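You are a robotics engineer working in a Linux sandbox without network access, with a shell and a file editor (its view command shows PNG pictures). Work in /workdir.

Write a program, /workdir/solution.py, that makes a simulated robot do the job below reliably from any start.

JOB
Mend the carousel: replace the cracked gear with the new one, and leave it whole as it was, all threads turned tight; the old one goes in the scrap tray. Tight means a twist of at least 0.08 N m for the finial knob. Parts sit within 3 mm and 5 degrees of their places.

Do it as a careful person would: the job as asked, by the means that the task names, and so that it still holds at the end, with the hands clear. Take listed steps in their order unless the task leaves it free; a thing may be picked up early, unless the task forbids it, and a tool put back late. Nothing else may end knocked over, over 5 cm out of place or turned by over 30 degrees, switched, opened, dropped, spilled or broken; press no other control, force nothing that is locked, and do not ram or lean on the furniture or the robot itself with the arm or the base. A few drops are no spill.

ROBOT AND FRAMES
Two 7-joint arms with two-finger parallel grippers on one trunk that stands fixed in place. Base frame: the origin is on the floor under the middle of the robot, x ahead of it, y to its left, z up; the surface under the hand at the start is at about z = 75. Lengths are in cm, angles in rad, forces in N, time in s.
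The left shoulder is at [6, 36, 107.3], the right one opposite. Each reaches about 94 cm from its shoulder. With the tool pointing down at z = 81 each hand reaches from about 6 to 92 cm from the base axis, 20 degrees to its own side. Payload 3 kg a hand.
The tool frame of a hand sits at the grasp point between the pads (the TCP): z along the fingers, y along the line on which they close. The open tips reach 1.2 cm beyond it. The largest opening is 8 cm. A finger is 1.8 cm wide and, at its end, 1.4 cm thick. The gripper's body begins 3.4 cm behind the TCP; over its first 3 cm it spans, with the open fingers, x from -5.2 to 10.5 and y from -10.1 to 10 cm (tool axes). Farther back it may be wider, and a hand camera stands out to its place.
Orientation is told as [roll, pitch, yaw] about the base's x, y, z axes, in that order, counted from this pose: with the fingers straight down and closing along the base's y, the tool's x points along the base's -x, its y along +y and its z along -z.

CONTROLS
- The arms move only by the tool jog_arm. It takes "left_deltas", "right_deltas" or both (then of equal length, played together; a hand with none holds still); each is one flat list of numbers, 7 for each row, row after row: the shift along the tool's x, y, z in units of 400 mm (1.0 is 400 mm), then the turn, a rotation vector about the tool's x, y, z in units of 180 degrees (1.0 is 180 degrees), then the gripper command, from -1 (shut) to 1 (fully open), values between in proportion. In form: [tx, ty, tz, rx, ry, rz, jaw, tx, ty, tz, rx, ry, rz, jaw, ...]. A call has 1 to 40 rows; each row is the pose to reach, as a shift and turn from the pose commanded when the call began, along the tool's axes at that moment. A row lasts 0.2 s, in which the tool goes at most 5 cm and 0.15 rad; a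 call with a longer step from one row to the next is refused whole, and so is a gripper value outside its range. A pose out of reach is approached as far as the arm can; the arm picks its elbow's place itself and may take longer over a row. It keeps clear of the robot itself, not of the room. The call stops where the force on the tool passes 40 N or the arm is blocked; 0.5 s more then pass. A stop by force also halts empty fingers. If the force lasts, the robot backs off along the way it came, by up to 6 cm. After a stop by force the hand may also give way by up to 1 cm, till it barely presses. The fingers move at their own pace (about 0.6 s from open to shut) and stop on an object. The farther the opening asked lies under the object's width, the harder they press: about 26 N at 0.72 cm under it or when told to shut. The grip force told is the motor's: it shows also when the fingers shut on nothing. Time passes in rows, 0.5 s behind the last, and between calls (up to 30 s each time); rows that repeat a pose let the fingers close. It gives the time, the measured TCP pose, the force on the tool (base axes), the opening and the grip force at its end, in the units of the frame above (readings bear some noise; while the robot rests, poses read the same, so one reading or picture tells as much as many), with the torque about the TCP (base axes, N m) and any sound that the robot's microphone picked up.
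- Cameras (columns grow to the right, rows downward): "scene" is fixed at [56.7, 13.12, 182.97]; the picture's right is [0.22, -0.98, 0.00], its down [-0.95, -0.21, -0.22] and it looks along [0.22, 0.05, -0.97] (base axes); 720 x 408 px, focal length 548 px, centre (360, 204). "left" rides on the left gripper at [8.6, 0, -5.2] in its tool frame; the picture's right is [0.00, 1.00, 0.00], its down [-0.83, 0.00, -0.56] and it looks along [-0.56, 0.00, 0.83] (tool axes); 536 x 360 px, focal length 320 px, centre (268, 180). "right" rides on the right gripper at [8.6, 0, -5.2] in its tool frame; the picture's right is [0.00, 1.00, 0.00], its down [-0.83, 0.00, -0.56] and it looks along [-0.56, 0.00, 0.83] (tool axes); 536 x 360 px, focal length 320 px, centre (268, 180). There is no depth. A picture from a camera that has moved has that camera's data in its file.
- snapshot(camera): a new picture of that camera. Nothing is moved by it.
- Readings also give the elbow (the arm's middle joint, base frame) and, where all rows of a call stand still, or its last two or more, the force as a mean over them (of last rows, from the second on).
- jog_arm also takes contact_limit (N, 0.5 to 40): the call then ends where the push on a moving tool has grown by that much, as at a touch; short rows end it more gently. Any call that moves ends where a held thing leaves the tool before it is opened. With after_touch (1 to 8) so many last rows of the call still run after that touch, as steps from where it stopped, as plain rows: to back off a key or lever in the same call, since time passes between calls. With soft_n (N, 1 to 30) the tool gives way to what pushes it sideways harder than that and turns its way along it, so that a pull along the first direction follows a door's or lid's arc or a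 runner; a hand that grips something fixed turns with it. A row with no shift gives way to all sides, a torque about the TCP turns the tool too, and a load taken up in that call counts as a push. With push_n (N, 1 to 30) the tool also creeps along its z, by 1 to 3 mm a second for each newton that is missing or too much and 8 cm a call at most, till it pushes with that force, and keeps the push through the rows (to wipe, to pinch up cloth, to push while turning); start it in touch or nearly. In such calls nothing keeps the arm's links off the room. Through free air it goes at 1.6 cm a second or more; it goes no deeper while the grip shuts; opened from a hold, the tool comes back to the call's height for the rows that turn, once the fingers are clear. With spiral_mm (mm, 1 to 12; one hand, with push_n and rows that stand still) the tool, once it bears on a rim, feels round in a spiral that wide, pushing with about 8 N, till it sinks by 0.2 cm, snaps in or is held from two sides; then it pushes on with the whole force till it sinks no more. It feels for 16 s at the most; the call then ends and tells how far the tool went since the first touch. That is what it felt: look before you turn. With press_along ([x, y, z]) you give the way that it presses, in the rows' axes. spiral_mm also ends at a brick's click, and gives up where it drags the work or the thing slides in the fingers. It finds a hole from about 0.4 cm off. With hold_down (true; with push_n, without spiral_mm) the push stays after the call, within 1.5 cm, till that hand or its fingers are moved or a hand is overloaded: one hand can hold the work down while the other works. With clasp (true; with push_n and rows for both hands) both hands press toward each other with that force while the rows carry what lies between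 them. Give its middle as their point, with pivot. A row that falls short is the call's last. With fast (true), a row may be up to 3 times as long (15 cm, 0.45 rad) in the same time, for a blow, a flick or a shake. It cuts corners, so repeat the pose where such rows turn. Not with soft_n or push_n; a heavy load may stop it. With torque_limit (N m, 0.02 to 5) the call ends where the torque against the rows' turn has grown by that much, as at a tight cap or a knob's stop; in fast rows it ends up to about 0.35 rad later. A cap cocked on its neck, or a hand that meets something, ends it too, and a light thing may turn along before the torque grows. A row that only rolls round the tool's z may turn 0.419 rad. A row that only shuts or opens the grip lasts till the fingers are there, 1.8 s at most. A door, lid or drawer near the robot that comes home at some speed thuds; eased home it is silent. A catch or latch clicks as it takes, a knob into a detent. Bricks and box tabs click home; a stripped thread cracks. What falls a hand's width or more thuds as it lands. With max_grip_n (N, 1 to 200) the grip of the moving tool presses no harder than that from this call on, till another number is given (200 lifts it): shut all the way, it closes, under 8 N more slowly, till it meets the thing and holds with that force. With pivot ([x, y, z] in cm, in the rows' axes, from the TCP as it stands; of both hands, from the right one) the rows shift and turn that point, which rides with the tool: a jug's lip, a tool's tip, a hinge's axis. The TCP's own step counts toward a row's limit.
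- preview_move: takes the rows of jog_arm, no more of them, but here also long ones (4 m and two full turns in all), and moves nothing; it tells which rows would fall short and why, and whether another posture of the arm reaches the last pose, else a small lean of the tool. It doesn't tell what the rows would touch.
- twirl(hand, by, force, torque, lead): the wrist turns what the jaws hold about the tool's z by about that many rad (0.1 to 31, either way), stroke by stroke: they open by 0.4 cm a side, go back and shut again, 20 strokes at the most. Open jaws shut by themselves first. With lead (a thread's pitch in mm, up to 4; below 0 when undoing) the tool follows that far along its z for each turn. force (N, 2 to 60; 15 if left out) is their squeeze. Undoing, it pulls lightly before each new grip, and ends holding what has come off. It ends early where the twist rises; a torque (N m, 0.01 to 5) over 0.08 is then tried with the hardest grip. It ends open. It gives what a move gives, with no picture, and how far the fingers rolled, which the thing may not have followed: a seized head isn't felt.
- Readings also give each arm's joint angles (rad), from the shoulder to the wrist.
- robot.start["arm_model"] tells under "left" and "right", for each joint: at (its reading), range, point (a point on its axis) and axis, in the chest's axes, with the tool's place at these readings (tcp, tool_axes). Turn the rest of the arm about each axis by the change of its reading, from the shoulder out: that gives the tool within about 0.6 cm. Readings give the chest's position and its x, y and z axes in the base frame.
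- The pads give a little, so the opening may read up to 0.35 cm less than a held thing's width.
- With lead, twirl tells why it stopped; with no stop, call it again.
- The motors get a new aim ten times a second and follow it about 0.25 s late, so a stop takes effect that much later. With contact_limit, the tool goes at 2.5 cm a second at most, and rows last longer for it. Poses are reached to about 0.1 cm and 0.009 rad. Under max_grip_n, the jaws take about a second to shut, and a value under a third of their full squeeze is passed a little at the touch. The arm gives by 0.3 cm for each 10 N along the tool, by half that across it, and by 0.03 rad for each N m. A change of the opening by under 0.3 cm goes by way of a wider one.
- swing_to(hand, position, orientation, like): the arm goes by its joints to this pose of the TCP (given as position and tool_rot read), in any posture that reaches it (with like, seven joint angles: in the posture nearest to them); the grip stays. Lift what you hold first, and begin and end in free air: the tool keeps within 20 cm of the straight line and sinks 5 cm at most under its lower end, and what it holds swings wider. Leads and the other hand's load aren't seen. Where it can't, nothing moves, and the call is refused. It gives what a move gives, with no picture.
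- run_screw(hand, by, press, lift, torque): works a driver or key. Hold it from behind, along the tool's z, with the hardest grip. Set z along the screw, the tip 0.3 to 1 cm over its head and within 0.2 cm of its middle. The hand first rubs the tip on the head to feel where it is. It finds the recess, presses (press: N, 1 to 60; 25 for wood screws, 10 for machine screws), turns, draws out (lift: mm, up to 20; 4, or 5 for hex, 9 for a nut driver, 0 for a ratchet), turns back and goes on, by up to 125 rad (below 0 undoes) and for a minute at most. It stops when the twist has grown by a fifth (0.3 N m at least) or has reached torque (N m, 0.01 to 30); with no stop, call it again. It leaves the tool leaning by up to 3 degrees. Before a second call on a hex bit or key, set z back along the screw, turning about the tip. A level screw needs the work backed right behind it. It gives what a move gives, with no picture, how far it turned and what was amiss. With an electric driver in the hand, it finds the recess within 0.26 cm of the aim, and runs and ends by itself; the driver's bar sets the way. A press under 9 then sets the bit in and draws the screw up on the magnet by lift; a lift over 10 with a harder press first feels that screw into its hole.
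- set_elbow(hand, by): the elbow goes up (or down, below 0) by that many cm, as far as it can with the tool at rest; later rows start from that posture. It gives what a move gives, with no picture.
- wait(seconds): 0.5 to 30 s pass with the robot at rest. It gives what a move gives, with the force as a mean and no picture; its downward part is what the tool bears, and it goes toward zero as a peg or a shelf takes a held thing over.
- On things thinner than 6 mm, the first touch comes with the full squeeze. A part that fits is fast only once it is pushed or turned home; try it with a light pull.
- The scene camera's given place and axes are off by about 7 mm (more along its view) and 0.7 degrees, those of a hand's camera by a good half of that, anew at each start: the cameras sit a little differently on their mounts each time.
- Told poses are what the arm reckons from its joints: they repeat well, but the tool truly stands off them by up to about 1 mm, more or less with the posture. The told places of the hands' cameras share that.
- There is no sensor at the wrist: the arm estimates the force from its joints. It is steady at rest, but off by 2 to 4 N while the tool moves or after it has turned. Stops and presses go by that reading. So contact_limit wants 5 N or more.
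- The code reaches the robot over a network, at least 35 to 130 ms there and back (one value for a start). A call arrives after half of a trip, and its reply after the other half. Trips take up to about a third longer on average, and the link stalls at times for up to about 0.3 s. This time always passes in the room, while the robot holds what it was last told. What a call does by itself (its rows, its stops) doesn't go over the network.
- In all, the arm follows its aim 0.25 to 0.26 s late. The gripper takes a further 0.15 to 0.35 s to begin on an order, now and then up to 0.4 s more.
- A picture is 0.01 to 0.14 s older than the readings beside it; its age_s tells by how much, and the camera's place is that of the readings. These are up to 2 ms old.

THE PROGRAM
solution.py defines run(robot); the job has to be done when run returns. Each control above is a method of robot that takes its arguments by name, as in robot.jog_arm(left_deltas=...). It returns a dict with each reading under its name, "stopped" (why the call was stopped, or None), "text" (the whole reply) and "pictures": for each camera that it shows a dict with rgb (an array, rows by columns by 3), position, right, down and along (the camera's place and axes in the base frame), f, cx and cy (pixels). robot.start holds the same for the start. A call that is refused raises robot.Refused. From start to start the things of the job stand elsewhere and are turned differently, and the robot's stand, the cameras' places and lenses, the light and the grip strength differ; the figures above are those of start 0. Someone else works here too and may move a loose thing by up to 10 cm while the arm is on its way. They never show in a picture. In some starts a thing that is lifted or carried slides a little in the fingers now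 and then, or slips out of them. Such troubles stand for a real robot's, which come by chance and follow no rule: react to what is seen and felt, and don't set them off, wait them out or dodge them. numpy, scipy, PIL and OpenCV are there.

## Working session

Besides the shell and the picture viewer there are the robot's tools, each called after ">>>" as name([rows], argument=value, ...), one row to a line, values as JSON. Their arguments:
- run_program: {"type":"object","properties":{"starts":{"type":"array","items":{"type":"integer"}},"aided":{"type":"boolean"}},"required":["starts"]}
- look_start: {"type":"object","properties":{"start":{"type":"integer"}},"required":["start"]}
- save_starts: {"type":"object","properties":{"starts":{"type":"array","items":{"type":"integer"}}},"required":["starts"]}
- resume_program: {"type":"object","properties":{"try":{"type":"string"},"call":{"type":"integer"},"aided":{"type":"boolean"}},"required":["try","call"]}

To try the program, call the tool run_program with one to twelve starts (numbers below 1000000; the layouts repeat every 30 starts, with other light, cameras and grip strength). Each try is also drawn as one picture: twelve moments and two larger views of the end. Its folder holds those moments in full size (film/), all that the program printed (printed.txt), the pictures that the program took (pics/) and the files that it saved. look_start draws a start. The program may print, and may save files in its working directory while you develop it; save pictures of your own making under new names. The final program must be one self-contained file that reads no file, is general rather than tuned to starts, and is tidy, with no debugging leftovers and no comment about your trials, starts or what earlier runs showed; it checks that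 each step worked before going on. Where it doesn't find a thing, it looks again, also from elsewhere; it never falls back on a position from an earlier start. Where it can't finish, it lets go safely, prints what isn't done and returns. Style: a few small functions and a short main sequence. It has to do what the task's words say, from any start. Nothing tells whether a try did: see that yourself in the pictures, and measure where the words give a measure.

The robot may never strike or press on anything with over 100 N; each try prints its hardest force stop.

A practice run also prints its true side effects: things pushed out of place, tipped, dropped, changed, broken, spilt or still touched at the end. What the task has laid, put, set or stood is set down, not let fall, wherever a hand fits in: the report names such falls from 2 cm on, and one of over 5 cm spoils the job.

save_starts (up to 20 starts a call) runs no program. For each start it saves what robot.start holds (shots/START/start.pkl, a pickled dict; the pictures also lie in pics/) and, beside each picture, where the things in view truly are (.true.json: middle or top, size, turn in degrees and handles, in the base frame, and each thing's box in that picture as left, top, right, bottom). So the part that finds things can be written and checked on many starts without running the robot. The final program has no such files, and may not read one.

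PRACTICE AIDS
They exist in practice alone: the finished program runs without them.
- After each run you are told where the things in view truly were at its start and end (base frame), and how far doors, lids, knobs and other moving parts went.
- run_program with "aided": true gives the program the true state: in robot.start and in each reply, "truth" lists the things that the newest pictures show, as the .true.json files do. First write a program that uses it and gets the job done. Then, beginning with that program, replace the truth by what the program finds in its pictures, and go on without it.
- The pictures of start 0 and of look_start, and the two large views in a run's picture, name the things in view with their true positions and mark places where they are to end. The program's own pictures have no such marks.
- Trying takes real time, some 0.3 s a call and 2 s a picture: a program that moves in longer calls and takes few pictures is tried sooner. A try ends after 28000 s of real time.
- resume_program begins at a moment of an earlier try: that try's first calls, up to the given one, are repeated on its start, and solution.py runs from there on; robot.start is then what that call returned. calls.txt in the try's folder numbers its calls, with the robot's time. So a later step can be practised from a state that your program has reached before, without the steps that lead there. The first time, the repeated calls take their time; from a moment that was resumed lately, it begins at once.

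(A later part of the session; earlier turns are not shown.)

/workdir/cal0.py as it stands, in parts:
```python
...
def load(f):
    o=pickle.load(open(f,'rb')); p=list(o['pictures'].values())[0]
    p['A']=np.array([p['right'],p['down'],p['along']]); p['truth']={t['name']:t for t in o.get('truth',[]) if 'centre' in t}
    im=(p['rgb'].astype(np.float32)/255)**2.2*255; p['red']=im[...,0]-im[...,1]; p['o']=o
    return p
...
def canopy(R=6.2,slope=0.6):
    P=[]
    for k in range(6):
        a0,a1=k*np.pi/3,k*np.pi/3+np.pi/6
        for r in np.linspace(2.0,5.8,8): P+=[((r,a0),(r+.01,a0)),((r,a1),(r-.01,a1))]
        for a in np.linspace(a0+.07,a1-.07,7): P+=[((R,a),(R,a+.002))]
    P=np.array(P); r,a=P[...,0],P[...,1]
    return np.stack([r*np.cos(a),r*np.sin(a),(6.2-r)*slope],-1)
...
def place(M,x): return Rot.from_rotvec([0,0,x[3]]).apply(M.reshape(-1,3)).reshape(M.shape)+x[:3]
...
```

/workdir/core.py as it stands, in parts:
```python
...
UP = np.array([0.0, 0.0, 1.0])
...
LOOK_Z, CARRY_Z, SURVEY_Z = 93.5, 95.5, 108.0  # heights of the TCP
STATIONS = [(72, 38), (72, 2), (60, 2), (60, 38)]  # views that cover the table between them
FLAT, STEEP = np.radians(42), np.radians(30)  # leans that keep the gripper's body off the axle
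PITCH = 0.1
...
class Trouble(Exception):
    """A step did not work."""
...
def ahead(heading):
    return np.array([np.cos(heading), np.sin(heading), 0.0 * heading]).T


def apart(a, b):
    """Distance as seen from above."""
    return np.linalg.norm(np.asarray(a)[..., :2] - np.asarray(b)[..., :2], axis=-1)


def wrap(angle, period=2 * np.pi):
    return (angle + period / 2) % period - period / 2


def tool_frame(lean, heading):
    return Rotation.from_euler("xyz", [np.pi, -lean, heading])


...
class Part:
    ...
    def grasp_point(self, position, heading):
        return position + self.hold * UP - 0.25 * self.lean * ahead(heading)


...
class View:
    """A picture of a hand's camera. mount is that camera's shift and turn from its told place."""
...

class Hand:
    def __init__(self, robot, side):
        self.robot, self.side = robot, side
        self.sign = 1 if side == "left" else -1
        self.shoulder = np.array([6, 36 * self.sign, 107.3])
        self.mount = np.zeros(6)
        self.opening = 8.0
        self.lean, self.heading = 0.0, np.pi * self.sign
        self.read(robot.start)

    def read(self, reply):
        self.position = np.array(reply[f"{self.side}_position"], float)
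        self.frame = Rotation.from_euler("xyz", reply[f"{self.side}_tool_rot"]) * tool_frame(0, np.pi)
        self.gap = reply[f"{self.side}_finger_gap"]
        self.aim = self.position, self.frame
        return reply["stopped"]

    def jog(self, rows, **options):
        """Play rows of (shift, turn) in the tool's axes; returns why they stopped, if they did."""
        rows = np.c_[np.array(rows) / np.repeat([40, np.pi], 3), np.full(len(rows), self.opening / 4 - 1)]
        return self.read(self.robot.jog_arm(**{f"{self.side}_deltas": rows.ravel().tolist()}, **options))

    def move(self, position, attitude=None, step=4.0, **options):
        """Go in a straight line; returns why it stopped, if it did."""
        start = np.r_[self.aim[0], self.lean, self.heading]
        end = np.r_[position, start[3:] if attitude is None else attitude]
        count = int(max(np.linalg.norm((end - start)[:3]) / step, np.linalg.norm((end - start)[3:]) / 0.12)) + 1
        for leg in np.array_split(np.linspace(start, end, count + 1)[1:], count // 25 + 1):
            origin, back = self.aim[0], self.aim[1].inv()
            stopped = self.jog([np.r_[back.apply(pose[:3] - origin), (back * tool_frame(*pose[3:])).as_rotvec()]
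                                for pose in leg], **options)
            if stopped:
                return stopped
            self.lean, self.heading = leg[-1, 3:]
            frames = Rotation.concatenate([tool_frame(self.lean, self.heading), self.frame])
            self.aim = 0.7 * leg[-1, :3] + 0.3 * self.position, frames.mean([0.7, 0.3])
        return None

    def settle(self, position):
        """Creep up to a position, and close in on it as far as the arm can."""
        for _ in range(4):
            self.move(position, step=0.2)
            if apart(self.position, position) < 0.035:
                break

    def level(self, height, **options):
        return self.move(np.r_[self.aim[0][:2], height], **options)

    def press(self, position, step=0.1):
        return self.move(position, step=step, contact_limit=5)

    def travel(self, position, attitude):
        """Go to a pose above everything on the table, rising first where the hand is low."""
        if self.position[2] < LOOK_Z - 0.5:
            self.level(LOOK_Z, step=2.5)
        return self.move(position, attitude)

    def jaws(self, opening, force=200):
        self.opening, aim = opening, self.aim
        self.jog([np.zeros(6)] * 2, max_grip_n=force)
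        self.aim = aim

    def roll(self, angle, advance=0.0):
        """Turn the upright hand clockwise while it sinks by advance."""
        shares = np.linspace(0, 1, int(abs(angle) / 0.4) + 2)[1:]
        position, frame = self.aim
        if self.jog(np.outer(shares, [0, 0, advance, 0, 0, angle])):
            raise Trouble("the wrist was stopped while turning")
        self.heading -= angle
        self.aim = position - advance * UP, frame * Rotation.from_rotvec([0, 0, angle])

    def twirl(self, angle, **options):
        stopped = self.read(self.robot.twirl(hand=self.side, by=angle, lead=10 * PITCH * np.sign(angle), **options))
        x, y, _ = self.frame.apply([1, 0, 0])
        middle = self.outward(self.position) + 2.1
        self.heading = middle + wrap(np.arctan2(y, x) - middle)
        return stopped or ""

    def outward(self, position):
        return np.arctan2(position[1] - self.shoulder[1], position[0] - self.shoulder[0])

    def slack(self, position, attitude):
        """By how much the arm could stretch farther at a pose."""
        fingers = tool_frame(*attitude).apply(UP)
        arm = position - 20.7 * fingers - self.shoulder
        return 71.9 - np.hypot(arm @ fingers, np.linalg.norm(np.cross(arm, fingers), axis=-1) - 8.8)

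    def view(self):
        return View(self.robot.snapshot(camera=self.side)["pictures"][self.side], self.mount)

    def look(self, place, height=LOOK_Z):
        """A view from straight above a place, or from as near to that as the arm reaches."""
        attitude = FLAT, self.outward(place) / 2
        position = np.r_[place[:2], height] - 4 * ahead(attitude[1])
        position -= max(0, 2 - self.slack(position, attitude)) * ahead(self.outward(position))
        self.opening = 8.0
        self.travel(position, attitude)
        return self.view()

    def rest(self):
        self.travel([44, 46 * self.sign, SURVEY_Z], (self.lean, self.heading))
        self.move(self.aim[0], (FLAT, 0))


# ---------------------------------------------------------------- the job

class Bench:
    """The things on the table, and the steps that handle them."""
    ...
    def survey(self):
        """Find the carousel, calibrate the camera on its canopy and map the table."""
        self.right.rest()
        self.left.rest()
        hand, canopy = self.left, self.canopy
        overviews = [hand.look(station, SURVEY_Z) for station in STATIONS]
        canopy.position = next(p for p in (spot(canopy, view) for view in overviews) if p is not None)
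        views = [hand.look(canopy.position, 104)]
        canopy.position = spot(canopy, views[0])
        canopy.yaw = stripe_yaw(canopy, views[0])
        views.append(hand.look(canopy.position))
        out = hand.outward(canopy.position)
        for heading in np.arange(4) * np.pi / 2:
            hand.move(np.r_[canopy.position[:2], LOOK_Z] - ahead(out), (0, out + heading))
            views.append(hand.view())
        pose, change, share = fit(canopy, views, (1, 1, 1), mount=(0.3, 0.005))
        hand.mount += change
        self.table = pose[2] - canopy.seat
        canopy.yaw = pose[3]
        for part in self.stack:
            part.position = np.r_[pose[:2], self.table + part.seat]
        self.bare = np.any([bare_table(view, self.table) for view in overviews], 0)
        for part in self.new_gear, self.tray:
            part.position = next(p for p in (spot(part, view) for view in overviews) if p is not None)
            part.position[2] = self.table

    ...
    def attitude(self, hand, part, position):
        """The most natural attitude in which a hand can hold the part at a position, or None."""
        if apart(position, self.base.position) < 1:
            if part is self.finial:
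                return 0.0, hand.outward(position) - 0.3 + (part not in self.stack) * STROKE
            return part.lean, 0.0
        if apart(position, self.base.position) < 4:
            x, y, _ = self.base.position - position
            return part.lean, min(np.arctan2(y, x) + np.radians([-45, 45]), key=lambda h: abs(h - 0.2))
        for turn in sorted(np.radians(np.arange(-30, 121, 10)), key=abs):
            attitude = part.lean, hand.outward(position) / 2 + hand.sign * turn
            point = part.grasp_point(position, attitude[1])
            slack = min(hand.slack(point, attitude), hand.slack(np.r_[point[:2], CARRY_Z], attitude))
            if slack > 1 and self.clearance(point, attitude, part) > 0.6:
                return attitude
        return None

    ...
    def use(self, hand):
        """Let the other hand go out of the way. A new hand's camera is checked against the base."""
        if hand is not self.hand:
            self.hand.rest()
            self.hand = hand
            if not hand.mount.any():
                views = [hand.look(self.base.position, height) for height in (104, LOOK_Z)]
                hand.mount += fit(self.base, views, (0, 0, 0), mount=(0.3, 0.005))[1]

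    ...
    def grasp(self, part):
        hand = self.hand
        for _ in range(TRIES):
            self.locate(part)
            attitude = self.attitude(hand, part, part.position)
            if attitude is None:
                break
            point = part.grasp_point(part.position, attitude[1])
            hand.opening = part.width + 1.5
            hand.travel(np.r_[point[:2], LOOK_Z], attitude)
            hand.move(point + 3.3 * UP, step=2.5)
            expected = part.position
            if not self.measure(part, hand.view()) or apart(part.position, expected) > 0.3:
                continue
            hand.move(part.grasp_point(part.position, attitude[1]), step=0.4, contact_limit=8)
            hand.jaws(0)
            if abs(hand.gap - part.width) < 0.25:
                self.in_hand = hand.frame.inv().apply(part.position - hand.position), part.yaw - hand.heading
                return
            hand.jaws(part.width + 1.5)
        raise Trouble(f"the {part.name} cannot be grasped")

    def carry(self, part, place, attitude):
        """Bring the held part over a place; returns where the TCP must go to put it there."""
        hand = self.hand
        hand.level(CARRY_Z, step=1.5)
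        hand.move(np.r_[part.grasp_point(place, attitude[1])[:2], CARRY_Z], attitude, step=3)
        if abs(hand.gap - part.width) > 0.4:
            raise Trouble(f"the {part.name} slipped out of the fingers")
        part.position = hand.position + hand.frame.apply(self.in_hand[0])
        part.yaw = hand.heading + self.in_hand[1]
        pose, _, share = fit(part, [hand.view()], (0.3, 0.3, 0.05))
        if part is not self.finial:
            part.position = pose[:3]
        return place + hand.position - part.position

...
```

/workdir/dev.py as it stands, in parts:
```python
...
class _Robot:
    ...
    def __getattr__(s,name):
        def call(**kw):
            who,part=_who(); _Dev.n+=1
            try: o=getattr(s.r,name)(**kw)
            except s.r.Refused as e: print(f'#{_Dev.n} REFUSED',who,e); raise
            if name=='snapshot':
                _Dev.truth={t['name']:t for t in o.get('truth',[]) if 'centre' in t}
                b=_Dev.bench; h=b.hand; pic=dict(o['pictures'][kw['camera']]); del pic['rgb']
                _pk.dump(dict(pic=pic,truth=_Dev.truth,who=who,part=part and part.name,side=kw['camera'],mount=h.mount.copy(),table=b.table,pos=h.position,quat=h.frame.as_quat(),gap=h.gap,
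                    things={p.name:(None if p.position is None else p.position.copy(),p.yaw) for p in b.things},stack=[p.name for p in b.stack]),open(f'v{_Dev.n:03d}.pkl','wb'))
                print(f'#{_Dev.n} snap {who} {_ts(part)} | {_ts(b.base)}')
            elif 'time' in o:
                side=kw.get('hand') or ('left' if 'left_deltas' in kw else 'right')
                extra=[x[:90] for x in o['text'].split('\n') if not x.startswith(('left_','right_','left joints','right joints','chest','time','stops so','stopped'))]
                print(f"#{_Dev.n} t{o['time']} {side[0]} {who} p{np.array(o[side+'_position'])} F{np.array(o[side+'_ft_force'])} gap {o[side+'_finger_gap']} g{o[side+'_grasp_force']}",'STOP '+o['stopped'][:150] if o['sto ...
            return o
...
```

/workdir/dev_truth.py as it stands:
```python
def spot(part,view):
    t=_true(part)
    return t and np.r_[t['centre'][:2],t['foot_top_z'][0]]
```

```bash
cd /workdir; cut -c1-220 runs/020_start0/printed.txt | tr -s ' ' | sed -n '18,42p;60,200p'; tail -22 runs/020_start19/printed.txt | tr -s ' '| cut -c1-220
```

```text
#18 snap view<look<survey | base true [75.5, 21.3] foot 75.0 y-57 t0
#19 t33.0 l move<survey p[74.53 21.57 93.42] F[ 2.4 -1.6 -1.5] gap 8.01 g0.1 
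#20 snap view<survey | base true [75.5, 21.3] foot 75.0 y-57 t0
#21 t36.5 l move<survey p[74.55 21.48 93.52] F[ 1.4 -0.7 -0.8] gap 8.01 g0.1 
#22 snap view<survey | base true [75.5, 21.3] foot 75.0 y-57 t0
#23 t40.0 l move<survey p[74.6 21.57 93.43] F[1.2 1.3 0. ] gap 8.01 g0.1 
#24 snap view<survey | base true [75.5, 21.3] foot 75.0 y-57 t0
#25 t43.6 l move<survey p[74.59 21.49 93.52] F[-0.5 1.3 -0.1] gap 8.01 g0.1 
#26 snap view<survey | base true [75.5, 21.3] foot 75.0 y-57 t0
 fit canopy [75.58 21.33 84.39] d [ 0.08 0.03 -0.01] ang [2.8 0. 0. ] share 0.92 err [0.08 0.03] mount [ 0.05 0.13 -0.05] [ 0.2 0.21 -0.8 ]
#27 t48.8 l move<travel<look<locate p[73.06 21.67 93.48] F[ 1.3 -0.7 -1.5] gap 8.01 g0.0 
#28 t53.3 l move<travel<look<locate p[71.6 21.76 93.47] F[-0.2 -1.6 -0.6] gap 8.01 g0.1 
#29 snap view<look<locate<grasp finial true [75.5, 21.3] foot 88.7 y-57 t0 | base true [75.5, 21.3] foot 75.0 y-57 t0
 fit finial [75.57 21.34 88.69] d [0.07 0.04 0. ] ang [-1.6 0. 0. ] share 0.54 err [0.07 0.04]
#30 t55.6 l move<travel<grasp<unscrew p[75.59 21.29 93.52] F[ 1. -2.4 -0.7] gap 3.81 g0.1 
#31 t56.4 l move<grasp<unscrew p[75.62 21.34 93.33] F[ 0.7 -2.2 -0.1] gap 3.81 g0.0 
#32 snap view<grasp<unscrew finial true [75.5, 21.3] foot 88.7 y-57 t0 | base true [75.5, 21.3] foot 75.0 y-57 t0
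 fit finial [75.52 21.32 88.69] d [-0.05 -0.03 0. ] ang [-1.4 0. 0. ] share 0.54 err [0.02 0.02]
#33 t59.0 l move<grasp<unscrew p[75.52 21.36 90.03] F[0.8 0. 0.5] gap 3.81 g0.0 
#34 t60.4 l jaws<grasp<unscrew p[75.51 21.32 90.03] F[ 0.4 -1.9 0.4] gap 2.35 g26.1 
#35 t61.4 l jaws<turn_finial<unscrew p[75.51 21.33 90.03] F[ 0.2 -1.9 0.3] gap 2.35 g25.7 
#36 t64.9 l roll<turn_finial<unscrew p[75.51 21.36 90.1 ] F[0. 4.3 0.2] gap 2.35 g26.4 
#37 t66.1 l jaws<turn_finial<unscrew p[75.52 21.36 90.1 ] F[-0.3 4.3 0. ] gap 3.44 g0.1 
#38 t69.5 l roll<turn_finial<unscrew p[75.48 21.35 90.17] F[-0.4 1. -0.4] gap 3.44 g0.1 
#39 t70.9 l jaws<turn_finial<unscrew p[75.51 21.39 90.14] F[ 0.2 2.3 -0.3] gap 2.32 g26.2 
#57 t114.9 l jaws<turn_finial<unscrew p[75.5 21.33 90.51] F[0.5 3.7 1.1] gap 3.44 g0.0 
#58 t118.3 l roll<turn_finial<unscrew p[75.48 21.3 90.55] F[ 0.8 -0.2 -1.7] gap 3.44 g0.1 
#59 t129.1 l twirl<unscrew p[75.56 21.35 91.13] F[-0.4 4.2 1.2] gap 2.35 g14.8 STOP it has come off its thread and is still held ['fingers rolled: -4.887', 'strokes: 2']
#60 t130.3 l move<level<carry<set_down p[75.53 21.29 95.47] F[-1.7 3.4 0. ] gap 3.44 g0.1 
#61 t134.3 l move<carry<set_down<unscrew p[77.34 28.89 95.48] F[0.5 1.4 0.9] gap 3.44 g0.2 
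#62 t138.1 l move<carry<set_down<unscrew p[79. 36.03 95.5 ] F[ 0.8 0.2 -1.3] gap 3.44 g0.0 
The carousel is not mended: the finial slipped out of the fingers.
#63 t140.3 l move<travel<look p[ 67.98 37.84 108.05] F[-1.7 0. 0.5] gap 8.01 g0.0 
#64 snap view<look | base true [75.5, 21.3] foot 75.0 y-53 t0
#65 t142.8 l move<travel<look p[ 68.15 2.91 108. ] F[-0.3 0.6 0.7] gap 8.01 g0.0 
#66 snap view<look | base true [75.5, 21.3] foot 75.0 y-53 t0
#67 t144.8 l move<travel<look p[ 56.29 3.05 107.99] F[-2.6 0.1 0.2] gap 8.01 g0.0 
#68 snap view<look | base true [75.5, 21.3] foot 75.0 y-53 t0
#69 t147.3 l move<travel<look p[ 56.06 37.95 108.02] F[-2.8 -1.2 -0.7] gap 8.01 g0.0 
#70 snap view<look | base true [75.5, 21.3] foot 75.0 y-53 t0
#71 t148.9 l move<travel<rest p[ 44.03 45.94 108.1 ] F[-1.7 -1. -0.4] gap 8.01 g0.0 
#72 t149.7 l move<rest p[ 44.02 45.98 107.99] F[-1.9 -0.9 -1. ] gap 8.01 g0.0 
 
 bench.survey()
 ~~~~~~~~~~~~^^
 File "solution.py", line 343, in survey
 hand.move(np.r_[canopy.position[:2], LOOK_Z] - ahead(out), (0, out + heading))
 ~~~~~~~~~^^^^^^^^^^^^^^^^^^^^^^^^^^^^^^^^^^^^^^^^^^^^^^^^^^^^^^^^^^^^^^^^^^^^^
 File "solution.py", line 230, in move
 stopped = self.jog([np.r_[back.apply(pose[:3] - origin), (back * tool_frame(*pose[3:])).as_rotvec()]
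 for pose in leg], **options)
 File "solution.py", line 221, in jog
 return self.read(self.robot.jog_arm(**{f"{self.side}_deltas": rows.ravel().tolist()}, **options))
 ~~~~~~~~~~~~~~~~~~^^^^^^^^^^^^^^^^^^^^^^^^^^^^^^^^^^^^^^^^^^^^^^^^^^^^^^^^^^^^^
 File "solution.py", line 611, in call
 try: o=getattr(s.r,name)(**kw)
 ~~~~~~~~~~~~~~~~~^^^^^^
 ~~~~~~~~~~~~^^
Refused: row 1 steps farther than a row can; nothing moved

 
```

```bash
cd /workdir; head -24 runs/020_start19/printed.txt | tr -s ' '| cut -c1-260 | grep -v snap
```

```text
#1 t2.2 r move<travel<rest<survey p[ 43.91 -45.97 107.96] F[0.8 0.7 0.6] gap 8.01 g0.0 
#2 t5.6 r move<rest<survey p[ 43.95 -45.99 107.95] F[-0.7 -0.1 -1.7] gap 8.01 g0.1 
#3 t8.8 r move<rest<survey p[ 44. -45.89 107.97] F[-0.5 -1.1 -1.4] gap 8.01 g0.2 
#4 t10.4 l move<travel<rest<survey p[ 43.98 45.99 107.94] F[ 0.7 -0.4 0.8] gap 8.01 g0.0 
#5 t13.8 l move<rest<survey p[ 44.01 46.04 108.05] F[ 1. 2.2 -1.8] gap 8.01 g0.1 
#6 t17.1 l move<rest<survey p[ 43.94 46.01 107.95] F[ 1.2 4.2 -0.9] gap 8.01 g0.1 
#7 t20.0 l move<travel<look<survey p[ 68. 38. 108.02] F[ 1.1 2.7 -0.2] gap 8.01 g0.0 
#9 t22.5 l move<travel<look<survey p[ 68.15 2.91 108.04] F[ 1.6 3.5 -1.7] gap 8.01 g0.1 
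#11 t24.1 l move<travel<look<survey p[ 56.16 3.05 107.92] F[ 2.4 2.3 -1. ] gap 8.01 g0.1 
#13 t26.6 l move<travel<look<survey p[ 56.05 37.97 107.94] F[ 1.3 2.6 -1. ] gap 8.01 g0.1 
#15 t29.1 l move<travel<look<survey p[ 75.62 8.72 104.05] F[ 0.4 3.7 -1.2] gap 8.01 g0.0 
#17 t30.6 l move<travel<look<survey p[75.57 8.6 93.42] F[ 3.2 4.1 -0.8] gap 8.01 g0.1 
#19 t32.9 l move<survey p[78.3 8.22 93.43] F[ 3.2 2.5 -3.6] gap 8.01 g0.0 ['left hand out of reach, approached as far as the arm can: row 7 (row 7: joint 1 at its end']
#21 t33.8 l move<survey p[78.3 8.41 93.42] F[ 3.2 2.8 -2.9] gap 8.01 g0.1 ['left hand out of reach, approached as far as the arm can: row 1 (row 1: joint 1 at its end']
#23 REFUSED move<survey row 1 steps farther than a row can; nothing moved
Traceback (most recent call last):
```

```bash
cd /workdir; python - <<'E'
import pickle,json
o=pickle.load(open('shots/0/start.pkl','rb'))
m=o['arm_model']
for s in ('left','right'): print(s,json.dumps(m[s]))
print(o['text'][-700:])
E
tail -5 runs/020_start19/calls.txt | cut -c1-400; grep "^move" runs/017_start19/printed.txt | tail -4 | cut -c1-200
```

```text
left {"at": [0.02635, -0.14835, -0.04328, 2.16072, -0.00698, 1.12888, -0.01379], "range": [[-2.86234, 2.86234], [-1.72788, 1.72788], [-2.86234, 2.86234], [0.10472, 3.03687], [-2.86234, 2.86234], [-0.57596, 3.12414], [-3.64774, 2.07694]], "point": [[6.0, 36.0, 0.0], [6.0, 36.0, 0.0], [1.33, 36.12, 31.25], [9.49, 36.27, 32.47], [47.73, 36.84, 23.52], [47.73, 36.84, 23.52], [56.53, 36.96, 12.82]], "axis": [[0.0, 0.0, -1.0], [0.0263, 0.9997, 0.0], [0.1478, -0.0039, -0.989], [-0.0165, 0.9998, -0.0064], [-0.904, -0.0122, 0.4274], [-0.0135, 0.9999, -0.0001], [-0.0003, 0.0001, 1.0]], "slides": [false, false, false, false, false, false, false], "tcp": [56.53, 36.96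, 2.82], "tool_axes": [[-1.0, 0.0002, -0.0003], [0.0002, 1.0, -0.0001], [0.0003, -0.0001, -1.0]]}
right {"at": [0.25185, 0.18902, 0.07138, 1.84865, -0.01484, 1.10427, 0.32865], "range": [[-2.86234, 2.86234], [-1.72788, 1.72788], [-2.86234, 2.86234], [0.10472, 3.03687], [-2.86234, 2.86234], [-0.57596, 3.12414], [-3.64774, 2.07694]], "point": [[6.0, -36.0, 0.0], [6.0, -36.0, 0.0], [11.75, -34.52, 31.04], [19.43, -31.94, 29.49], [55.44, -19.79, 19.59], [55.44, -19.79, 19.59], [63.78, -16.95, 8.89]], "axis": [[0.0, 0.0, 1.0], [-0.2491, 0.9685, 0.0], [0.1819, 0.0468, 0.9822], [-0.3163, 0.9486, 0.0134], [0.8454, 0.2882, -0.4497], [-0.3226, 0.9465, 0.0002], [0.0001, 0.0002, -1.0]], "slides": [false, false, false, false, false, false, false], "tcp": [63.78, -16.95, -1.11], "tool_axes": [[-1.0, 0.0001, -0.0001], [0.0001, 1.0, 0.0002], [0.0001, 0.0002, -1.0]]}
time: 0.0
left_position: [56.54, 36.97, 110.14]
left_tool_rot: [0.0, 0.0, 0.0]
left_ft_force: [0.0, 0.0, 0.0]
left_ft_torque: [0.0, 0.0, 0.0]
left_finger_gap: 8.01
left_grasp_force: 0.0
left_joint angles: [0.026, -0.148, -0.044, 2.161, -0.007, 1.129, -0.014]
left_elbow: [9.49, 36.3, 139.8]
right_position: [63.78, -16.93, 106.19]
right_tool_rot: [0.0, 0.0, 0.0]
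right_ft_force: [0.0, 0.0, 0.0]
right_ft_torque: [0.0, 0.0, 0.0]
right_finger_gap: 8.01
right_grasp_force: 0.0
right_joint angles: [0.251, 0.188, 0.072, 1.848, -0.014, 1.105, 0.328]
right_elbow: [19.4, -31.89, 136.8]
chest position: [-0.01, -0.01, 107.3]
chest axes: [[1.0, 0.0, 0.0], [0.0, 1.0, 0.0], [0.0, 0.0, 1.0]]
18 30.7 s snapshot
19 32.9 s jog_arm
20 33.0 s snapshot
21 33.8 s jog_arm
22 33.9 s snapshot
move [78.5  7.9 93.5] t 23.8 p [78.47  7.91 93.43] rot [ 0.    -0.004 -3.142] F [ 4.1  2.2 -2.2] T [-0.1   0.22  0.13] gap 8.01 g 0.1  
move [78.5  7.9 93.5] t 26.9 p [78.47  7.9  93.55] rot [ 0.    -0.004 -1.566] F [ 2.9  2.6 -2.5] T [-0.11  0.19  0.03] gap 8.01 g 0.0  
move [78.5  7.9 93.5] t 30.1 p [78.5   7.89 93.5 ] rot [0.    0.005 0.005] F [ 1.1 -0.8 -0.5] T [0.15 0.1  0.03] gap 8.01 g 0.1  
move [78.5  7.9 93.5] t 33.2 p [78.49  7.93 93.46] rot [0.    0.    1.572] F [-2.8 -1.5  0.6] T [ 0.22 -0.11 -0.15] gap 8.01 g 0.0  
```

```bash
cd /workdir; python - <<'E'
s=open('dev.py').read()
s=s.replace("""g{o[side+'_grasp_force']}\",""","""g{o[side+'_grasp_force']} q{np.array(o[side+'_joint angles']).round(1)}\",""").replace("x[:90]","x[:200]")
open('dev.py','w').write(s)
E
cat core.py dev.py dev_truth.py > solution.py; cat >> solution.py <<'E'
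def _run(robot):
    b=Bench(robot); b.right.rest(); h=b.left; h.rest()
    h.view=lambda: None
    for s in STATIONS: h.look(s,108)
    h.look((79.5,7.9),104); h.look((79.5,7.9))
    for s in ((70,30),(66,45),(85,40),(66,20),(75,0),(64,36),(80,20)): h.look(s)
E
```

```text
(no output)
```

>>> run_program(starts=[19], aided=true)

```text
start 19: the program ran to its end; ended at 43 s after 19 calls; force stops 0; side effects: none; picture: runs/021_start19/film.png
truly, at the start (base frame, cm): carousel base middle [79.5, 7.9, 82.2], turned -109.0 degrees; base lid middle [79.5, 7.9, 78.6], turned -109.0 degrees; car platform middle [79.5, 7.9, 82.8], turned -109.0 degrees; striped canopy middle [79.5, 7.9, 86.5], turned -109.0 degrees; new gear middle [87.0, -7.7, 75.9], turned -175.0 degrees; finial knob middle [79.5, 7.9, 89.8], turned -109.0 degrees; scrap tray top [70.7, -13.5, 75.4], turned -78.0 degrees; scrap tray middle [70.7, -13.5, 76.5], turned -78.0 degrees
truly, at the end (base frame, cm): carousel base middle [79.5, 7.9, 82.2], turned -109.0 degrees; base lid middle [79.5, 7.9, 78.6], turned -109.0 degrees; car platform middle [79.5, 7.9, 82.8], turned -109.0 degrees; striped canopy middle [79.5, 7.9, 86.5], turned -109.0 degrees; new gear middle [87.0, -7.7, 75.9], turned -175.0 degrees; finial knob middle [79.5, 7.9, 89.8], turned -109.0 degrees; scrap tray top [70.7, -13.5, 75.4], turned -78.0 degrees; leaflet middle [106.8, 24.4, 88.3], turned -106.0 degrees; scrap tray middle [70.7, -13.5, 76.5], turned -78.0 degrees
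```

```bash
cd /workdir; cat runs/021_start19/printed.txt | tr -s ' '| sed 's/F\[[^]]*\]//; s/gap.* q/q/' | cut -c1-260 | grep -v snap
```

```text
#1 t2.2 r move<travel<rest<_run p[ 43.9 -46.03 107.99]  q[ 0. -0.5 -0.2 2.5 -0.1 1.1 -0.2] 
#2 t5.6 r move<rest<_run p[ 43.99 -45.91 107.98]  q[ 0.2 -0.5 -0.3 2.6 -0.6 1.1 -1.4] 
#3 t8.8 r move<rest<_run p[ 43.94 -45.99 107.98]  q[ 0.4 -1. -0.9 2.9 -1.1 0.4 -2.7] 
#4 t10.4 l move<travel<rest<_run p[ 44. 45.98 107.98]  q[-0.1 -0.5 -0.2 2.5 -0.1 1.1 -0.2] 
#5 t13.8 l move<rest<_run p[ 44.03 45.99 107.98]  q[ 0.1 -0.5 -0.2 2.6 -0.6 1.1 -1.4] 
#6 t17.1 l move<rest<_run p[ 43.98 45.95 107.99]  q[ 0.3 -0.9 -0.8 2.9 -1. 0.4 -2.8] 
#7 t19.8 l move<travel<look<_run p[ 68.09 38.06 108.01]  q[ 1.8 -0.1 -1.8 2.3 -0.2 0.1 -3. ] 
#8 t22.2 l move<travel<look<_run p[ 68.18 2.98 108.06]  q[ 2.6 -0.5 -2. 1.9 -1.3 0.6 -2. ] 
#9 t23.7 l move<travel<look<_run p[ 56.18 3.1 108.04]  q[ 1.9 -0.2 -1.4 2.3 -1.1 0.3 -1.9] 
#10 t26.1 l move<travel<look<_run p[ 56. 37.91 107.92]  q[ 1.1 -0.8 -1.2 2.6 -1.5 0.6 -2.2] 
#11 t28.5 l move<travel<look<_run p[ 75.56 8.67 104.04]  q[ 2.6 -0.8 -2. 1.7 -1.5 0.7 -2. ] 
#12 t29.9 l move<travel<look<_run p[75.59 8.63 93.53]  q[ 2.6 -0.9 -2.1 1.7 -1.8 0.6 -1.8] 
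#13 t31.7 l move<travel<look<_run p[66.08 30.1 93.41]  q[ 2.1 -0.6 -2.1 2.2 -2. 0.3 -1.6] 
#14 t33.1 l move<travel<look<_run p[62.08 44.71 93.47]  q[ 1.8 -0.5 -2.1 2.3 -2.1 0.2 -1.5] 
#15 t34.8 l move<travel<look<_run p[81.04 39.92 93.49]  q[ 2.3 -0.9 -2.2 1.7 -1.6 0.4 -2.1] 
#16 t37.0 l move<travel<look<_run p[61.99 20.54 93.49]  q[ 2.2 -0.5 -2. 2.3 -2. 0.4 -1.4] 
#17 t38.8 l move<travel<look<_run p[71.15 1.03 93.45]  q[ 2.7 -0.9 -2.1 1.8 -1.8 0.7 -1.8] 
#18 t41.4 l move<travel<look<_run p[60.05 35.99 93.43]  q[ 1.8 -0.5 -1.9 2.4 -2.1 0.3 -1.4] 
#19 t43.2 l move<travel<look<_run p[76.01 20.42 93.37]  q[ 2.4 -0.9 -2.1 1.8 -1.8 0.5 -1.9] 
 
```

```bash
cd /workdir; cat core.py dev.py dev_truth.py > solution.py; cat >> solution.py <<'E'
def swing(h,p,att):
    out=h.outward(p)
    like=[-h.sign*out,0.4,0,1.7,0,1.0-att[0],h.sign*(att[1]-out)-np.pi]
    e=(tool_frame(*att)*tool_frame(0,np.pi).inv()).as_euler('xyz')
    h.read(h.robot.swing_to(hand=h.side,position=list(map(float,p)),orientation=e.tolist(),like=like)); h.lean,h.heading=att
def _run(robot):
    b=Bench(robot); b.right.move([55,-44,108]); h=b.left
    h.view=lambda: None
    swing(h,[70,38,108],(FLAT,0))
    for s in STATIONS: h.look(s,108)
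    h.look((79.5,7.9),104); h.look((79.5,7.9))
    for s in ((70,30),(66,45),(85,40),(66,20),(75,0),(64,36),(80,20)): h.look(s)
    print('elbow')
    swing(h,[76,20,100],(FLAT,0))
    for s in ((70,30),(66,45),(85,40),(66,20),(75,0),(64,36),(80,20)):
        h.look(s); h.read(robot.set_elbow(hand='left',by=20))
    print('swings')
    for s in ((70,30),(60,45),(85,40),(60,20),(75,0),(60,36),(80,20)): swing(h,[*s,99],(FLAT,0))
E
```

```text
(no output)
```

>>> run_program(starts=[19], aided=true)

```text
start 19: the program ran to its end; ended at 73 s after 37 calls; force stops 0; side effects: none; picture: runs/022_start19/film.png
truly, at the start (base frame, cm): carousel base middle [79.5, 7.9, 82.2], turned -109.0 degrees; base lid middle [79.5, 7.9, 78.6], turned -109.0 degrees; car platform middle [79.5, 7.9, 82.8], turned -109.0 degrees; striped canopy middle [79.5, 7.9, 86.5], turned -109.0 degrees; new gear middle [87.0, -7.7, 75.9], turned -175.0 degrees; finial knob middle [79.5, 7.9, 89.8], turned -109.0 degrees; scrap tray top [70.7, -13.5, 75.4], turned -78.0 degrees; scrap tray middle [70.7, -13.5, 76.5], turned -78.0 degrees
truly, at the end (base frame, cm): carousel base middle [79.5, 7.9, 82.2], turned -109.0 degrees; base lid middle [79.5, 7.9, 78.6], turned -109.0 degrees; car platform middle [79.5, 7.9, 82.8], turned -109.0 degrees; striped canopy middle [79.5, 7.9, 86.5], turned -109.0 degrees; new gear middle [87.0, -7.7, 75.9], turned -175.0 degrees; finial knob middle [79.5, 7.9, 89.8], turned -109.0 degrees; scrap tray top [70.7, -13.5, 75.4], turned -78.0 degrees; leaflet middle [106.8, 24.4, 88.3], turned -106.0 degrees; scrap tray middle [70.7, -13.5, 76.5], turned -78.0 degrees
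```

```bash
cd /workdir; cat runs/022_start19/printed.txt | tr -s ' '| sed 's/F\[[^]]*\]//; s/gap.* q/q/' | cut -c1-260 | grep -v snap
```

```text
#1 t2.2 r move<_run p[ 54.95 -43.98 107.94]  q[ 0. -0.2 -0.2 2.2 -0. 1.1 -0.1] 
#2 t7.4 l swing<_run p[ 70.03 37.98 107.98]  q[ 0. 0.1 -0. 2.3 0.1 0.1 -3.3] 
#3 t8.4 l move<travel<look<_run p[ 67.94 37.92 108.02]  q[ 0. 0. -0. 2.3 0.1 0.1 -3.2] 
#4 t10.8 l move<travel<look<_run p[ 68.05 2.99 108.15]  q[ 0.4 0.2 0.1 2. -0.7 0.3 -2.3] 
#5 t12.0 l move<travel<look<_run p[ 56.23 3.2 108.05]  q[ 0.4 -0. 0.1 2.3 -0.9 0.2 -2.1] 
#6 t14.4 l move<travel<look<_run p[ 55.96 37.96 107.96]  q[ 0.3 -0.4 -0.5 2.7 -0.7 0.1 -2.7] 
#7 t17.0 l move<travel<look<_run p[ 75.48 8.56 103.95]  q[ 0.4 0.4 -0.1 1.9 -0.5 0.2 -2.5] 
#8 t18.4 l move<travel<look<_run p[75.58 8.57 93.55]  q[ 0.5 0.6 -0.3 1.8 -0.6 -0. -2.3] 
#9 t20.1 l move<travel<look<_run p[66.05 30.17 93.46]  q[ 0.7 0.4 -0.7 2.4 -0.7 -0.4 -2.4] 
#10 t21.6 l move<travel<look<_run p[62.02 44.67 93.5 ]  q[ 0.4 0.3 -0.8 2.5 -0.8 -0.5 -2.4] 
#11 t23.3 l move<travel<look<_run p[81.03 39.99 93.52]  q[-0.4 0.7 0.3 1.8 -1. 0. -2.4] 
#12 t25.6 l move<travel<look<_run p[62.05 20.57 93.5 ]  q[ 1.2 0.5 -1.1 2.4 -0.8 -0.4 -2.1] 
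#13 t27.4 l move<travel<look<_run p[71.09 0.91 93.39]  q[ 0.7 0.6 -0.3 1.8 -0.8 0. -2.1] 
#14 t30.0 l move<travel<look<_run p[60.09 36.06 93.5 ]  q[ 0.9 0.4 -1.1 2.6 -0.8 -0.5 -2.3] 
#15 t32.6 l move<travel<look<_run p[76.08 20.47 93.41]  q[ 0.3 0.5 -0.2 1.9 -1. -0.1 -2.1] 
elbow
#16 t34.3 l swing<_run p[75.96 19.99 99.9 ]  q[ 0.6 0.4 -0.4 2. -0.4 0. -2.5] 
#17 t35.7 l move<travel<look<_run p[65.98 30.08 93.56]  q[ 0.6 0.3 -0.6 2.4 -0.5 -0.3 -2.6] 
#18 t36.6 l _run p[66. 30.18 93.58]  q[ 0.6 0.3 -0.6 2.4 -0.5 -0.3 -2.6] ['left hand out of reach, approached as far as the arm can: row 1']
#19 t38.8 l move<travel<look<_run p[62.09 44.62 93.49]  q[ 0.3 0.3 -0.6 2.5 -0.7 -0.4 -2.5] 
#20 t40.4 l _run p[62.1 44.63 93.51]  q[-0.2 0.2 -0. 2.5 -0.3 -0.4 -3. ] ['left hand out of reach, approached as far as the arm can: row 1']
#21 t42.2 l move<travel<look<_run p[80.95 39.79 93.4 ]  q[-0.1 0.6 0. 1.9 -0.2 -0.1 -3. ] 
#22 t43.1 l _run p[81.02 39.88 93.43]  q[-0.1 0.6 0. 1.9 -0.2 -0.1 -3. ] ['left hand out of reach, approached as far as the arm can: row 1']
#23 t45.8 l move<travel<look<_run p[61.92 20.74 93.41]  q[ 0.7 0.3 -0.4 2.5 0.2 -0.4 -3.1] 
#24 t46.7 l _run p[61.91 20.73 93.41]  q[ 0.7 0.3 -0.4 2.5 0.2 -0.4 -3.1] ['left hand out of reach, approached as far as the arm can: row 1']
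#25 t48.7 l move<travel<look<_run p[71.02 0.9 93.57]  q[ 1. 0.6 -0.5 1.9 0.3 -0. -3. ] 
#26 t50.0 l _run p[71.06 0.91 93.6 ]  q[ 0.9 0.6 -0.4 1.9 -0.1 -0.1 -2.7] ['left hand out of reach, approached as far as the arm can: row 1']
#27 t52.6 l move<travel<look<_run p[59.99 36.05 93.38]  q[ 0.5 0.2 -0.6 2.6 -0.4 -0.4 -2.8] 
#28 t53.5 l _run p[60.03 36.02 93.39]  q[ 0.5 0.2 -0.6 2.6 -0.4 -0.4 -2.8] ['left hand out of reach, approached as far as the arm can: row 1']
#29 t55.5 l move<travel<look<_run p[75.99 20.39 93.53]  q[ 0.4 0.5 -0.3 2. -0.4 -0.1 -2.6] 
#30 t56.4 l _run p[75.99 20.46 93.54]  q[ 0.4 0.5 -0.3 2. -0.4 -0.1 -2.6] ['left hand out of reach, approached as far as the arm can: row 1']
swings
#31 t57.8 l swing<_run p[70.03 30.09 99.01]  q[ 0.4 0.3 -0.4 2.3 -0.5 -0.1 -2.6] 
#32 t60.0 l swing<_run p[60.06 45.1 99.02]  q[-0.5 0.1 0.1 2.5 -1.2 -0.3 -2.2] 
#33 t62.6 l swing<_run p[85.01 40.03 99.02]  q[-0.1 0.6 0.1 1.7 -0. 0.1 -3.2] 
#34 t66.5 l swing<_run p[60.03 20.08 99.03]  q[ 1.7 0.3 -1.3 2.6 0.1 -0.2 -2.8] 
#35 t68.7 l swing<_run p[75.01 0.03 98.99]  q[ 0.9 0.6 -0.4 1.7 -0.4 0.3 -2.2] 
#36 t71.1 l swing<_run p[60.03 36.05 99.01]  q[ 0.5 0. -0.5 2.6 -0.1 -0.3 -3. ] 
#37 t73.2 l swing<_run p[80.09 20. 99.04]  q[ 0.5 0.5 -0.3 1.8 -0.2 0.1 -2.7] 
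 
```

```bash
cd /workdir
python - <<'E'
s=open('core.py').read()
a=s.index('class Hand:'); b=s.index('# ---------------------------------------------------------------- the job')
s=s[:a]+'''class Hand:
    """One arm. position and frame are as measured; aim is the pose it is taken to be told."""

    def __init__(self, robot, side):
        self.robot, self.side = robot, side
        self.sign = 1 if side == "left" else -1
        self.shoulder = np.array([6, 36 * self.sign, 107.3])
        self.mount = np.zeros(6)
        self.opening = 8.0
        self.read(robot.start)

    def read(self, reply):
        """Take over a reply's readings; returns why the call ended early, if it did."""
        self.position = np.array(reply[f"{self.side}_position"], float)
        self.frame = Rotation.from_euler("xyz", reply[f"{self.side}_tool_rot"]) * tool_frame(0, np.pi)
        self.gap = reply[f"{self.side}_finger_gap"]
        self.aim = self.position, self.frame
        return reply["stopped"] or ("out of reach" if "out of reach" in reply["text"] else "")

    @property
    def attitude(self):
        """Lean and heading, the latter counted within the wrist's range."""
        x, y, z = self.aim[1].apply([1, 0, 0])
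        middle = self.outward(self.position) + 2.36 * self.sign
        return np.arcsin(z), middle + wrap(np.arctan2(y, x) - middle)

    def outward(self, position):
        return np.arctan2(position[1] - self.shoulder[1], position[0] - self.shoulder[0])

    def slack(self, position, attitude):
        """By how much the arm could stretch farther at a pose."""
        fingers = tool_frame(*attitude).apply(UP)
        arm = position - 20.7 * fingers - self.shoulder
        return 71.9 - np.hypot(arm @ fingers, np.linalg.norm(np.cross(arm, fingers)) - 8.8)

    def jog(self, rows, **options):
        """Play rows of (shift, turn) in the tool's axes."""
        rows = np.c_[np.array(rows) / np.repeat([40, np.pi], 3), np.full(len(rows), self.opening / 4 - 1)]
        return self.read(self.robot.jog_arm(**{f"{self.side}_deltas": rows.ravel().tolist()}, **options))

    def move(self, position, attitude=None, step=4.0, **options):
        """Go in a straight line; returns why it ended early, if it did."""
        if attitude is not None:
            self.wanted = attitude
        start, end = np.r_[self.aim[0], self.attitude], np.r_[position, self.wanted]
        count = int(max(np.linalg.norm((end - start)[:3]) / step, np.linalg.norm((end - start)[3:]) / 0.13)) + 2
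        for leg in np.array_split(np.linspace(start, end, count), count // 23 + 1):
            origin, back = self.aim[0], self.aim[1].inv()
            stopped = self.jog([np.r_[back.apply(pose[:3] - origin), (back * tool_frame(*pose[3:])).as_rotvec()]
                                for pose in leg], **options)
            if stopped:
                return stopped
            frames = Rotation.concatenate([tool_frame(*leg[-1, 3:]), self.frame])
            self.aim = 0.7 * leg[-1, :3] + 0.3 * self.position, frames.mean([0.7, 0.3])
        return ""

    def settle(self, position):
        """Creep up to a position, and close in on it as far as the arm can."""
        for _ in range(4):
            self.move(position, step=0.2)
            if apart(self.position, position) < 0.035:
                break

    def level(self, height, **options):
        return self.move(np.r_[self.aim[0][:2], height], **options)

    def press(self, position, step=0.1):
        return self.move(position, step=step, contact_limit=5)

    def unfold(self):
        """Swing to a pose high over the table, in the posture that leaves the joints most room."""
        self.wanted = FLAT, 0.0
        self.read(self.robot.swing_to(hand=self.side, position=[70, 34 * self.sign, SURVEY_Z],
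                                      orientation=[0, FLAT, np.pi], like=[0, 0.3, 0, 2.0, 0, 0.2, -np.pi]))

    def travel(self, position, attitude, step=4.0):
        """Go to a pose above everything on the table, rising first where the hand is low."""
        if self.position[2] < LOOK_Z - 0.5:
            self.level(LOOK_Z, step=2.5)
        if self.move(position, attitude, step) == "out of reach":
            self.level(SURVEY_Z)
            self.unfold()
            if self.move(position, attitude, step) == "out of reach":
                raise Trouble("a place is out of the arm's reach")

    def rest(self):
        self.travel([56, 42 * self.sign, 116], self.attitude)

    def jaws(self, opening, force=200):
        self.opening, aim = opening, self.aim
        self.jog([np.zeros(6)] * 2, max_grip_n=force)
        self.aim = aim

    def roll(self, angle, advance=0.0):
        """Turn the upright hand clockwise while it sinks by advance."""
        shares = np.linspace(0, 1, int(abs(angle) / 0.4) + 2)[1:]
        position, frame = self.aim
        if self.jog(np.outer(shares, [0, 0, advance, 0, 0, angle])):
            raise Trouble("the wrist was stopped while turning")
        self.aim = position - advance * UP, frame * Rotation.from_rotvec([0, 0, angle])
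        self.wanted = 0.0, self.attitude[1]

    def twirl(self, angle, **options):
        """Turn a knob on its thread, stroke by stroke; returns why that ended early, if it did."""
        stopped = self.read(self.robot.twirl(hand=self.side, by=angle, lead=10 * PITCH * np.sign(angle), **options))
        self.opening = 0.0 if "still held" in stopped else self.gap
        self.wanted = 0.0, self.attitude[1]
        return stopped

    def view(self):
        return View(self.robot.snapshot(camera=self.side)["pictures"][self.side], self.mount)

    def look(self, place, height=LOOK_Z):
        """A view from straight above a place, or from as near to that as the arm reaches."""
        attitude = FLAT, self.outward(place) / 2
        position = np.r_[place[:2], height] - 4 * ahead(attitude[1])
        position -= max(0, 2 - self.slack(position, attitude)) * ahead(self.outward(position))
        if self.position[2] < LOOK_Z - 0.5:
            self.level(LOOK_Z, step=2.5)
        self.opening = 8.0
        self.travel(position, attitude)
        return self.view()


'''+s[b:]
s=s.replace('''        self.right.rest()
        self.left.rest()
''','''        self.right.rest()
        self.left.unfold()
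''')
s=s.replace('''            self.hand = hand
            if not''','''            self.hand = hand
            hand.unfold()
            if not''')
s=s.replace("hand.heading","hand.attitude[1]")
s=s.replace("hand.move(np.r_[part.grasp_point(place, attitude[1])[:2], CARRY_Z], attitude, step=3)","hand.travel(np.r_[part.grasp_point(place, attitude[1])[:2], CARRY_Z], attitude, step=3)")
s=s.replace("hand.move(np.r_[canopy.position[:2], LOOK_Z] - ahead(out), (0, out + heading))","hand.travel(np.r_[canopy.position[:2], LOOK_Z] - ahead(out), (0, out + heading))")
s=s.replace("np.arange(-30, 121, 10)","np.arange(-15, 121, 7.5)").replace("hand.outward(position) / 2 + hand.sign * turn","hand.outward(position) + hand.sign * turn")
s=s.replace("if slack > 1 and self.clearance","if 1 < slack and hand.slack(point, attitude) < 21 + 30 * (FLAT - part.lean) and self.clearance")
open('core.py','w').write(s)
E
cat core.py dev.py dev_truth.py > solution.py
cat > lg.sh <<'E'
# usage: lg.sh dir [pattern]
sed 's/F\[[^]]*\]//; s/ q\[[^]]*\]//; s/view<//; s/^\(#[0-9]* t[0-9.]* .\) move</\1 /' runs/$1/printed.txt | tr -s ' ' | grep -E "${2:-.}" | cut -c1-${W:-200}
E
```

```text
(no output)
```

>>> run_program(starts=[0,19,27], aided=true)

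```text
start 0: the program ran to its end; ended at 364 s after 187 calls; force stops 1, the hardest at 40 N; side effects: none; picture: runs/023_start0/film.png
truly, at the start (base frame, cm): carousel base middle [75.5, 21.3, 82.2], turned -57.0 degrees; base lid middle [75.5, 21.3, 78.6], turned -57.0 degrees; car platform middle [75.5, 21.3, 82.8], turned -57.0 degrees; striped canopy middle [75.5, 21.3, 86.5], turned -57.0 degrees; new gear middle [70.8, 35.1, 75.9], turned -169.0 degrees; finial knob middle [75.5, 21.3, 89.8], turned -57.0 degrees; scrap tray top [81.7, -6.0, 75.4], turned -65.0 degrees; scrap tray middle [81.7, -6.0, 76.5], turned -65.0 degrees
truly, at the end (base frame, cm): carousel base middle [75.8, 21.1, 82.2], turned -43.0 degrees; green drive gear middle [83.7, 39.0, 76.3], turned -36.0 degrees; base lid middle [70.4, 6.0, 76.0], turned -59.0 degrees; car platform middle [89.8, 26.5, 78.1], turned -49.0 degrees; striped canopy middle [87.0, 10.2, 77.1], turned -61.0 degrees; new gear middle [75.7, 16.7, 77.3], turned -165.0 degrees; finial knob middle [78.4, 35.9, 76.1], turned 150.0 degrees; cracked gear middle [82.0, -6.1, 76.3], turned -113.0 degrees; scrap tray top [81.7, -6.0, 75.4], turned -65.0 degrees

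start 19: the program ran to its end; ended at 201 s after 129 calls; force stops 0; side effects: none; picture: runs/023_start19/film.png
truly, at the start (base frame, cm): carousel base middle [79.5, 7.9, 82.2], turned -109.0 degrees; base lid middle [79.5, 7.9, 78.6], turned -109.0 degrees; car platform middle [79.5, 7.9, 82.8], turned -109.0 degrees; striped canopy middle [79.5, 7.9, 86.5], turned -109.0 degrees; new gear middle [87.0, -7.7, 75.9], turned -175.0 degrees; finial knob middle [79.5, 7.9, 89.8], turned -109.0 degrees; scrap tray top [70.7, -13.5, 75.4], turned -78.0 degrees; scrap tray middle [70.7, -13.5, 76.5], turned -78.0 degrees
truly, at the end (base frame, cm): carousel base middle [79.7, 7.8, 82.2], turned -81.0 degrees; base lid middle [79.7, 7.8, 78.6], turned -81.0 degrees; car platform middle [79.7, 7.8, 82.8], turned -81.0 degrees; striped canopy middle [79.7, 7.8, 86.5], turned -81.0 degrees; new gear middle [87.0, -7.7, 75.9], turned -175.0 degrees; finial knob middle [70.7, 20.0, 76.1], turned -100.0 degrees; scrap tray top [70.7, -13.5, 75.4], turned -78.0 degrees

start 27: the program ran to its end; ended at 353 s after 208 calls; force stops 0; side effects: none; picture: runs/023_start27/film.png
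truly, at the start (base frame, cm): carousel base middle [67.9, 26.0, 82.2], turned -43.0 degrees; base lid middle [67.9, 26.0, 78.6], turned -43.0 degrees; car platform middle [67.9, 26.0, 82.8], turned -43.0 degrees; striped canopy middle [67.9, 26.0, 86.5], turned -43.0 degrees; new gear middle [85.7, 18.2, 75.9], turned -50.0 degrees; finial knob middle [67.9, 26.0, 89.8], turned -43.0 degrees; scrap tray top [78.3, -1.9, 75.4], turned -79.0 degrees
truly, at the end (base frame, cm): carousel base middle [67.7, 26.3, 82.2], turned -36.0 degrees; green drive gear middle [84.9, 10.0, 76.3], turned -52.0 degrees; base lid middle [65.1, 9.0, 76.0], turned -7.0 degrees; car platform middle [72.1, 42.1, 78.1], turned 16.0 degrees; striped canopy middle [82.6, 32.2, 77.1], turned 15.0 degrees; new gear middle [85.7, 18.2, 75.9], turned -50.0 degrees; finial knob middle [77.6, 14.6, 76.1], turned -47.0 degrees; cracked gear middle [78.5, -2.0, 76.3], turned -112.0 degrees; scrap tray top [78.3, -1.9, 75.4], turned -79.0 degrees
```

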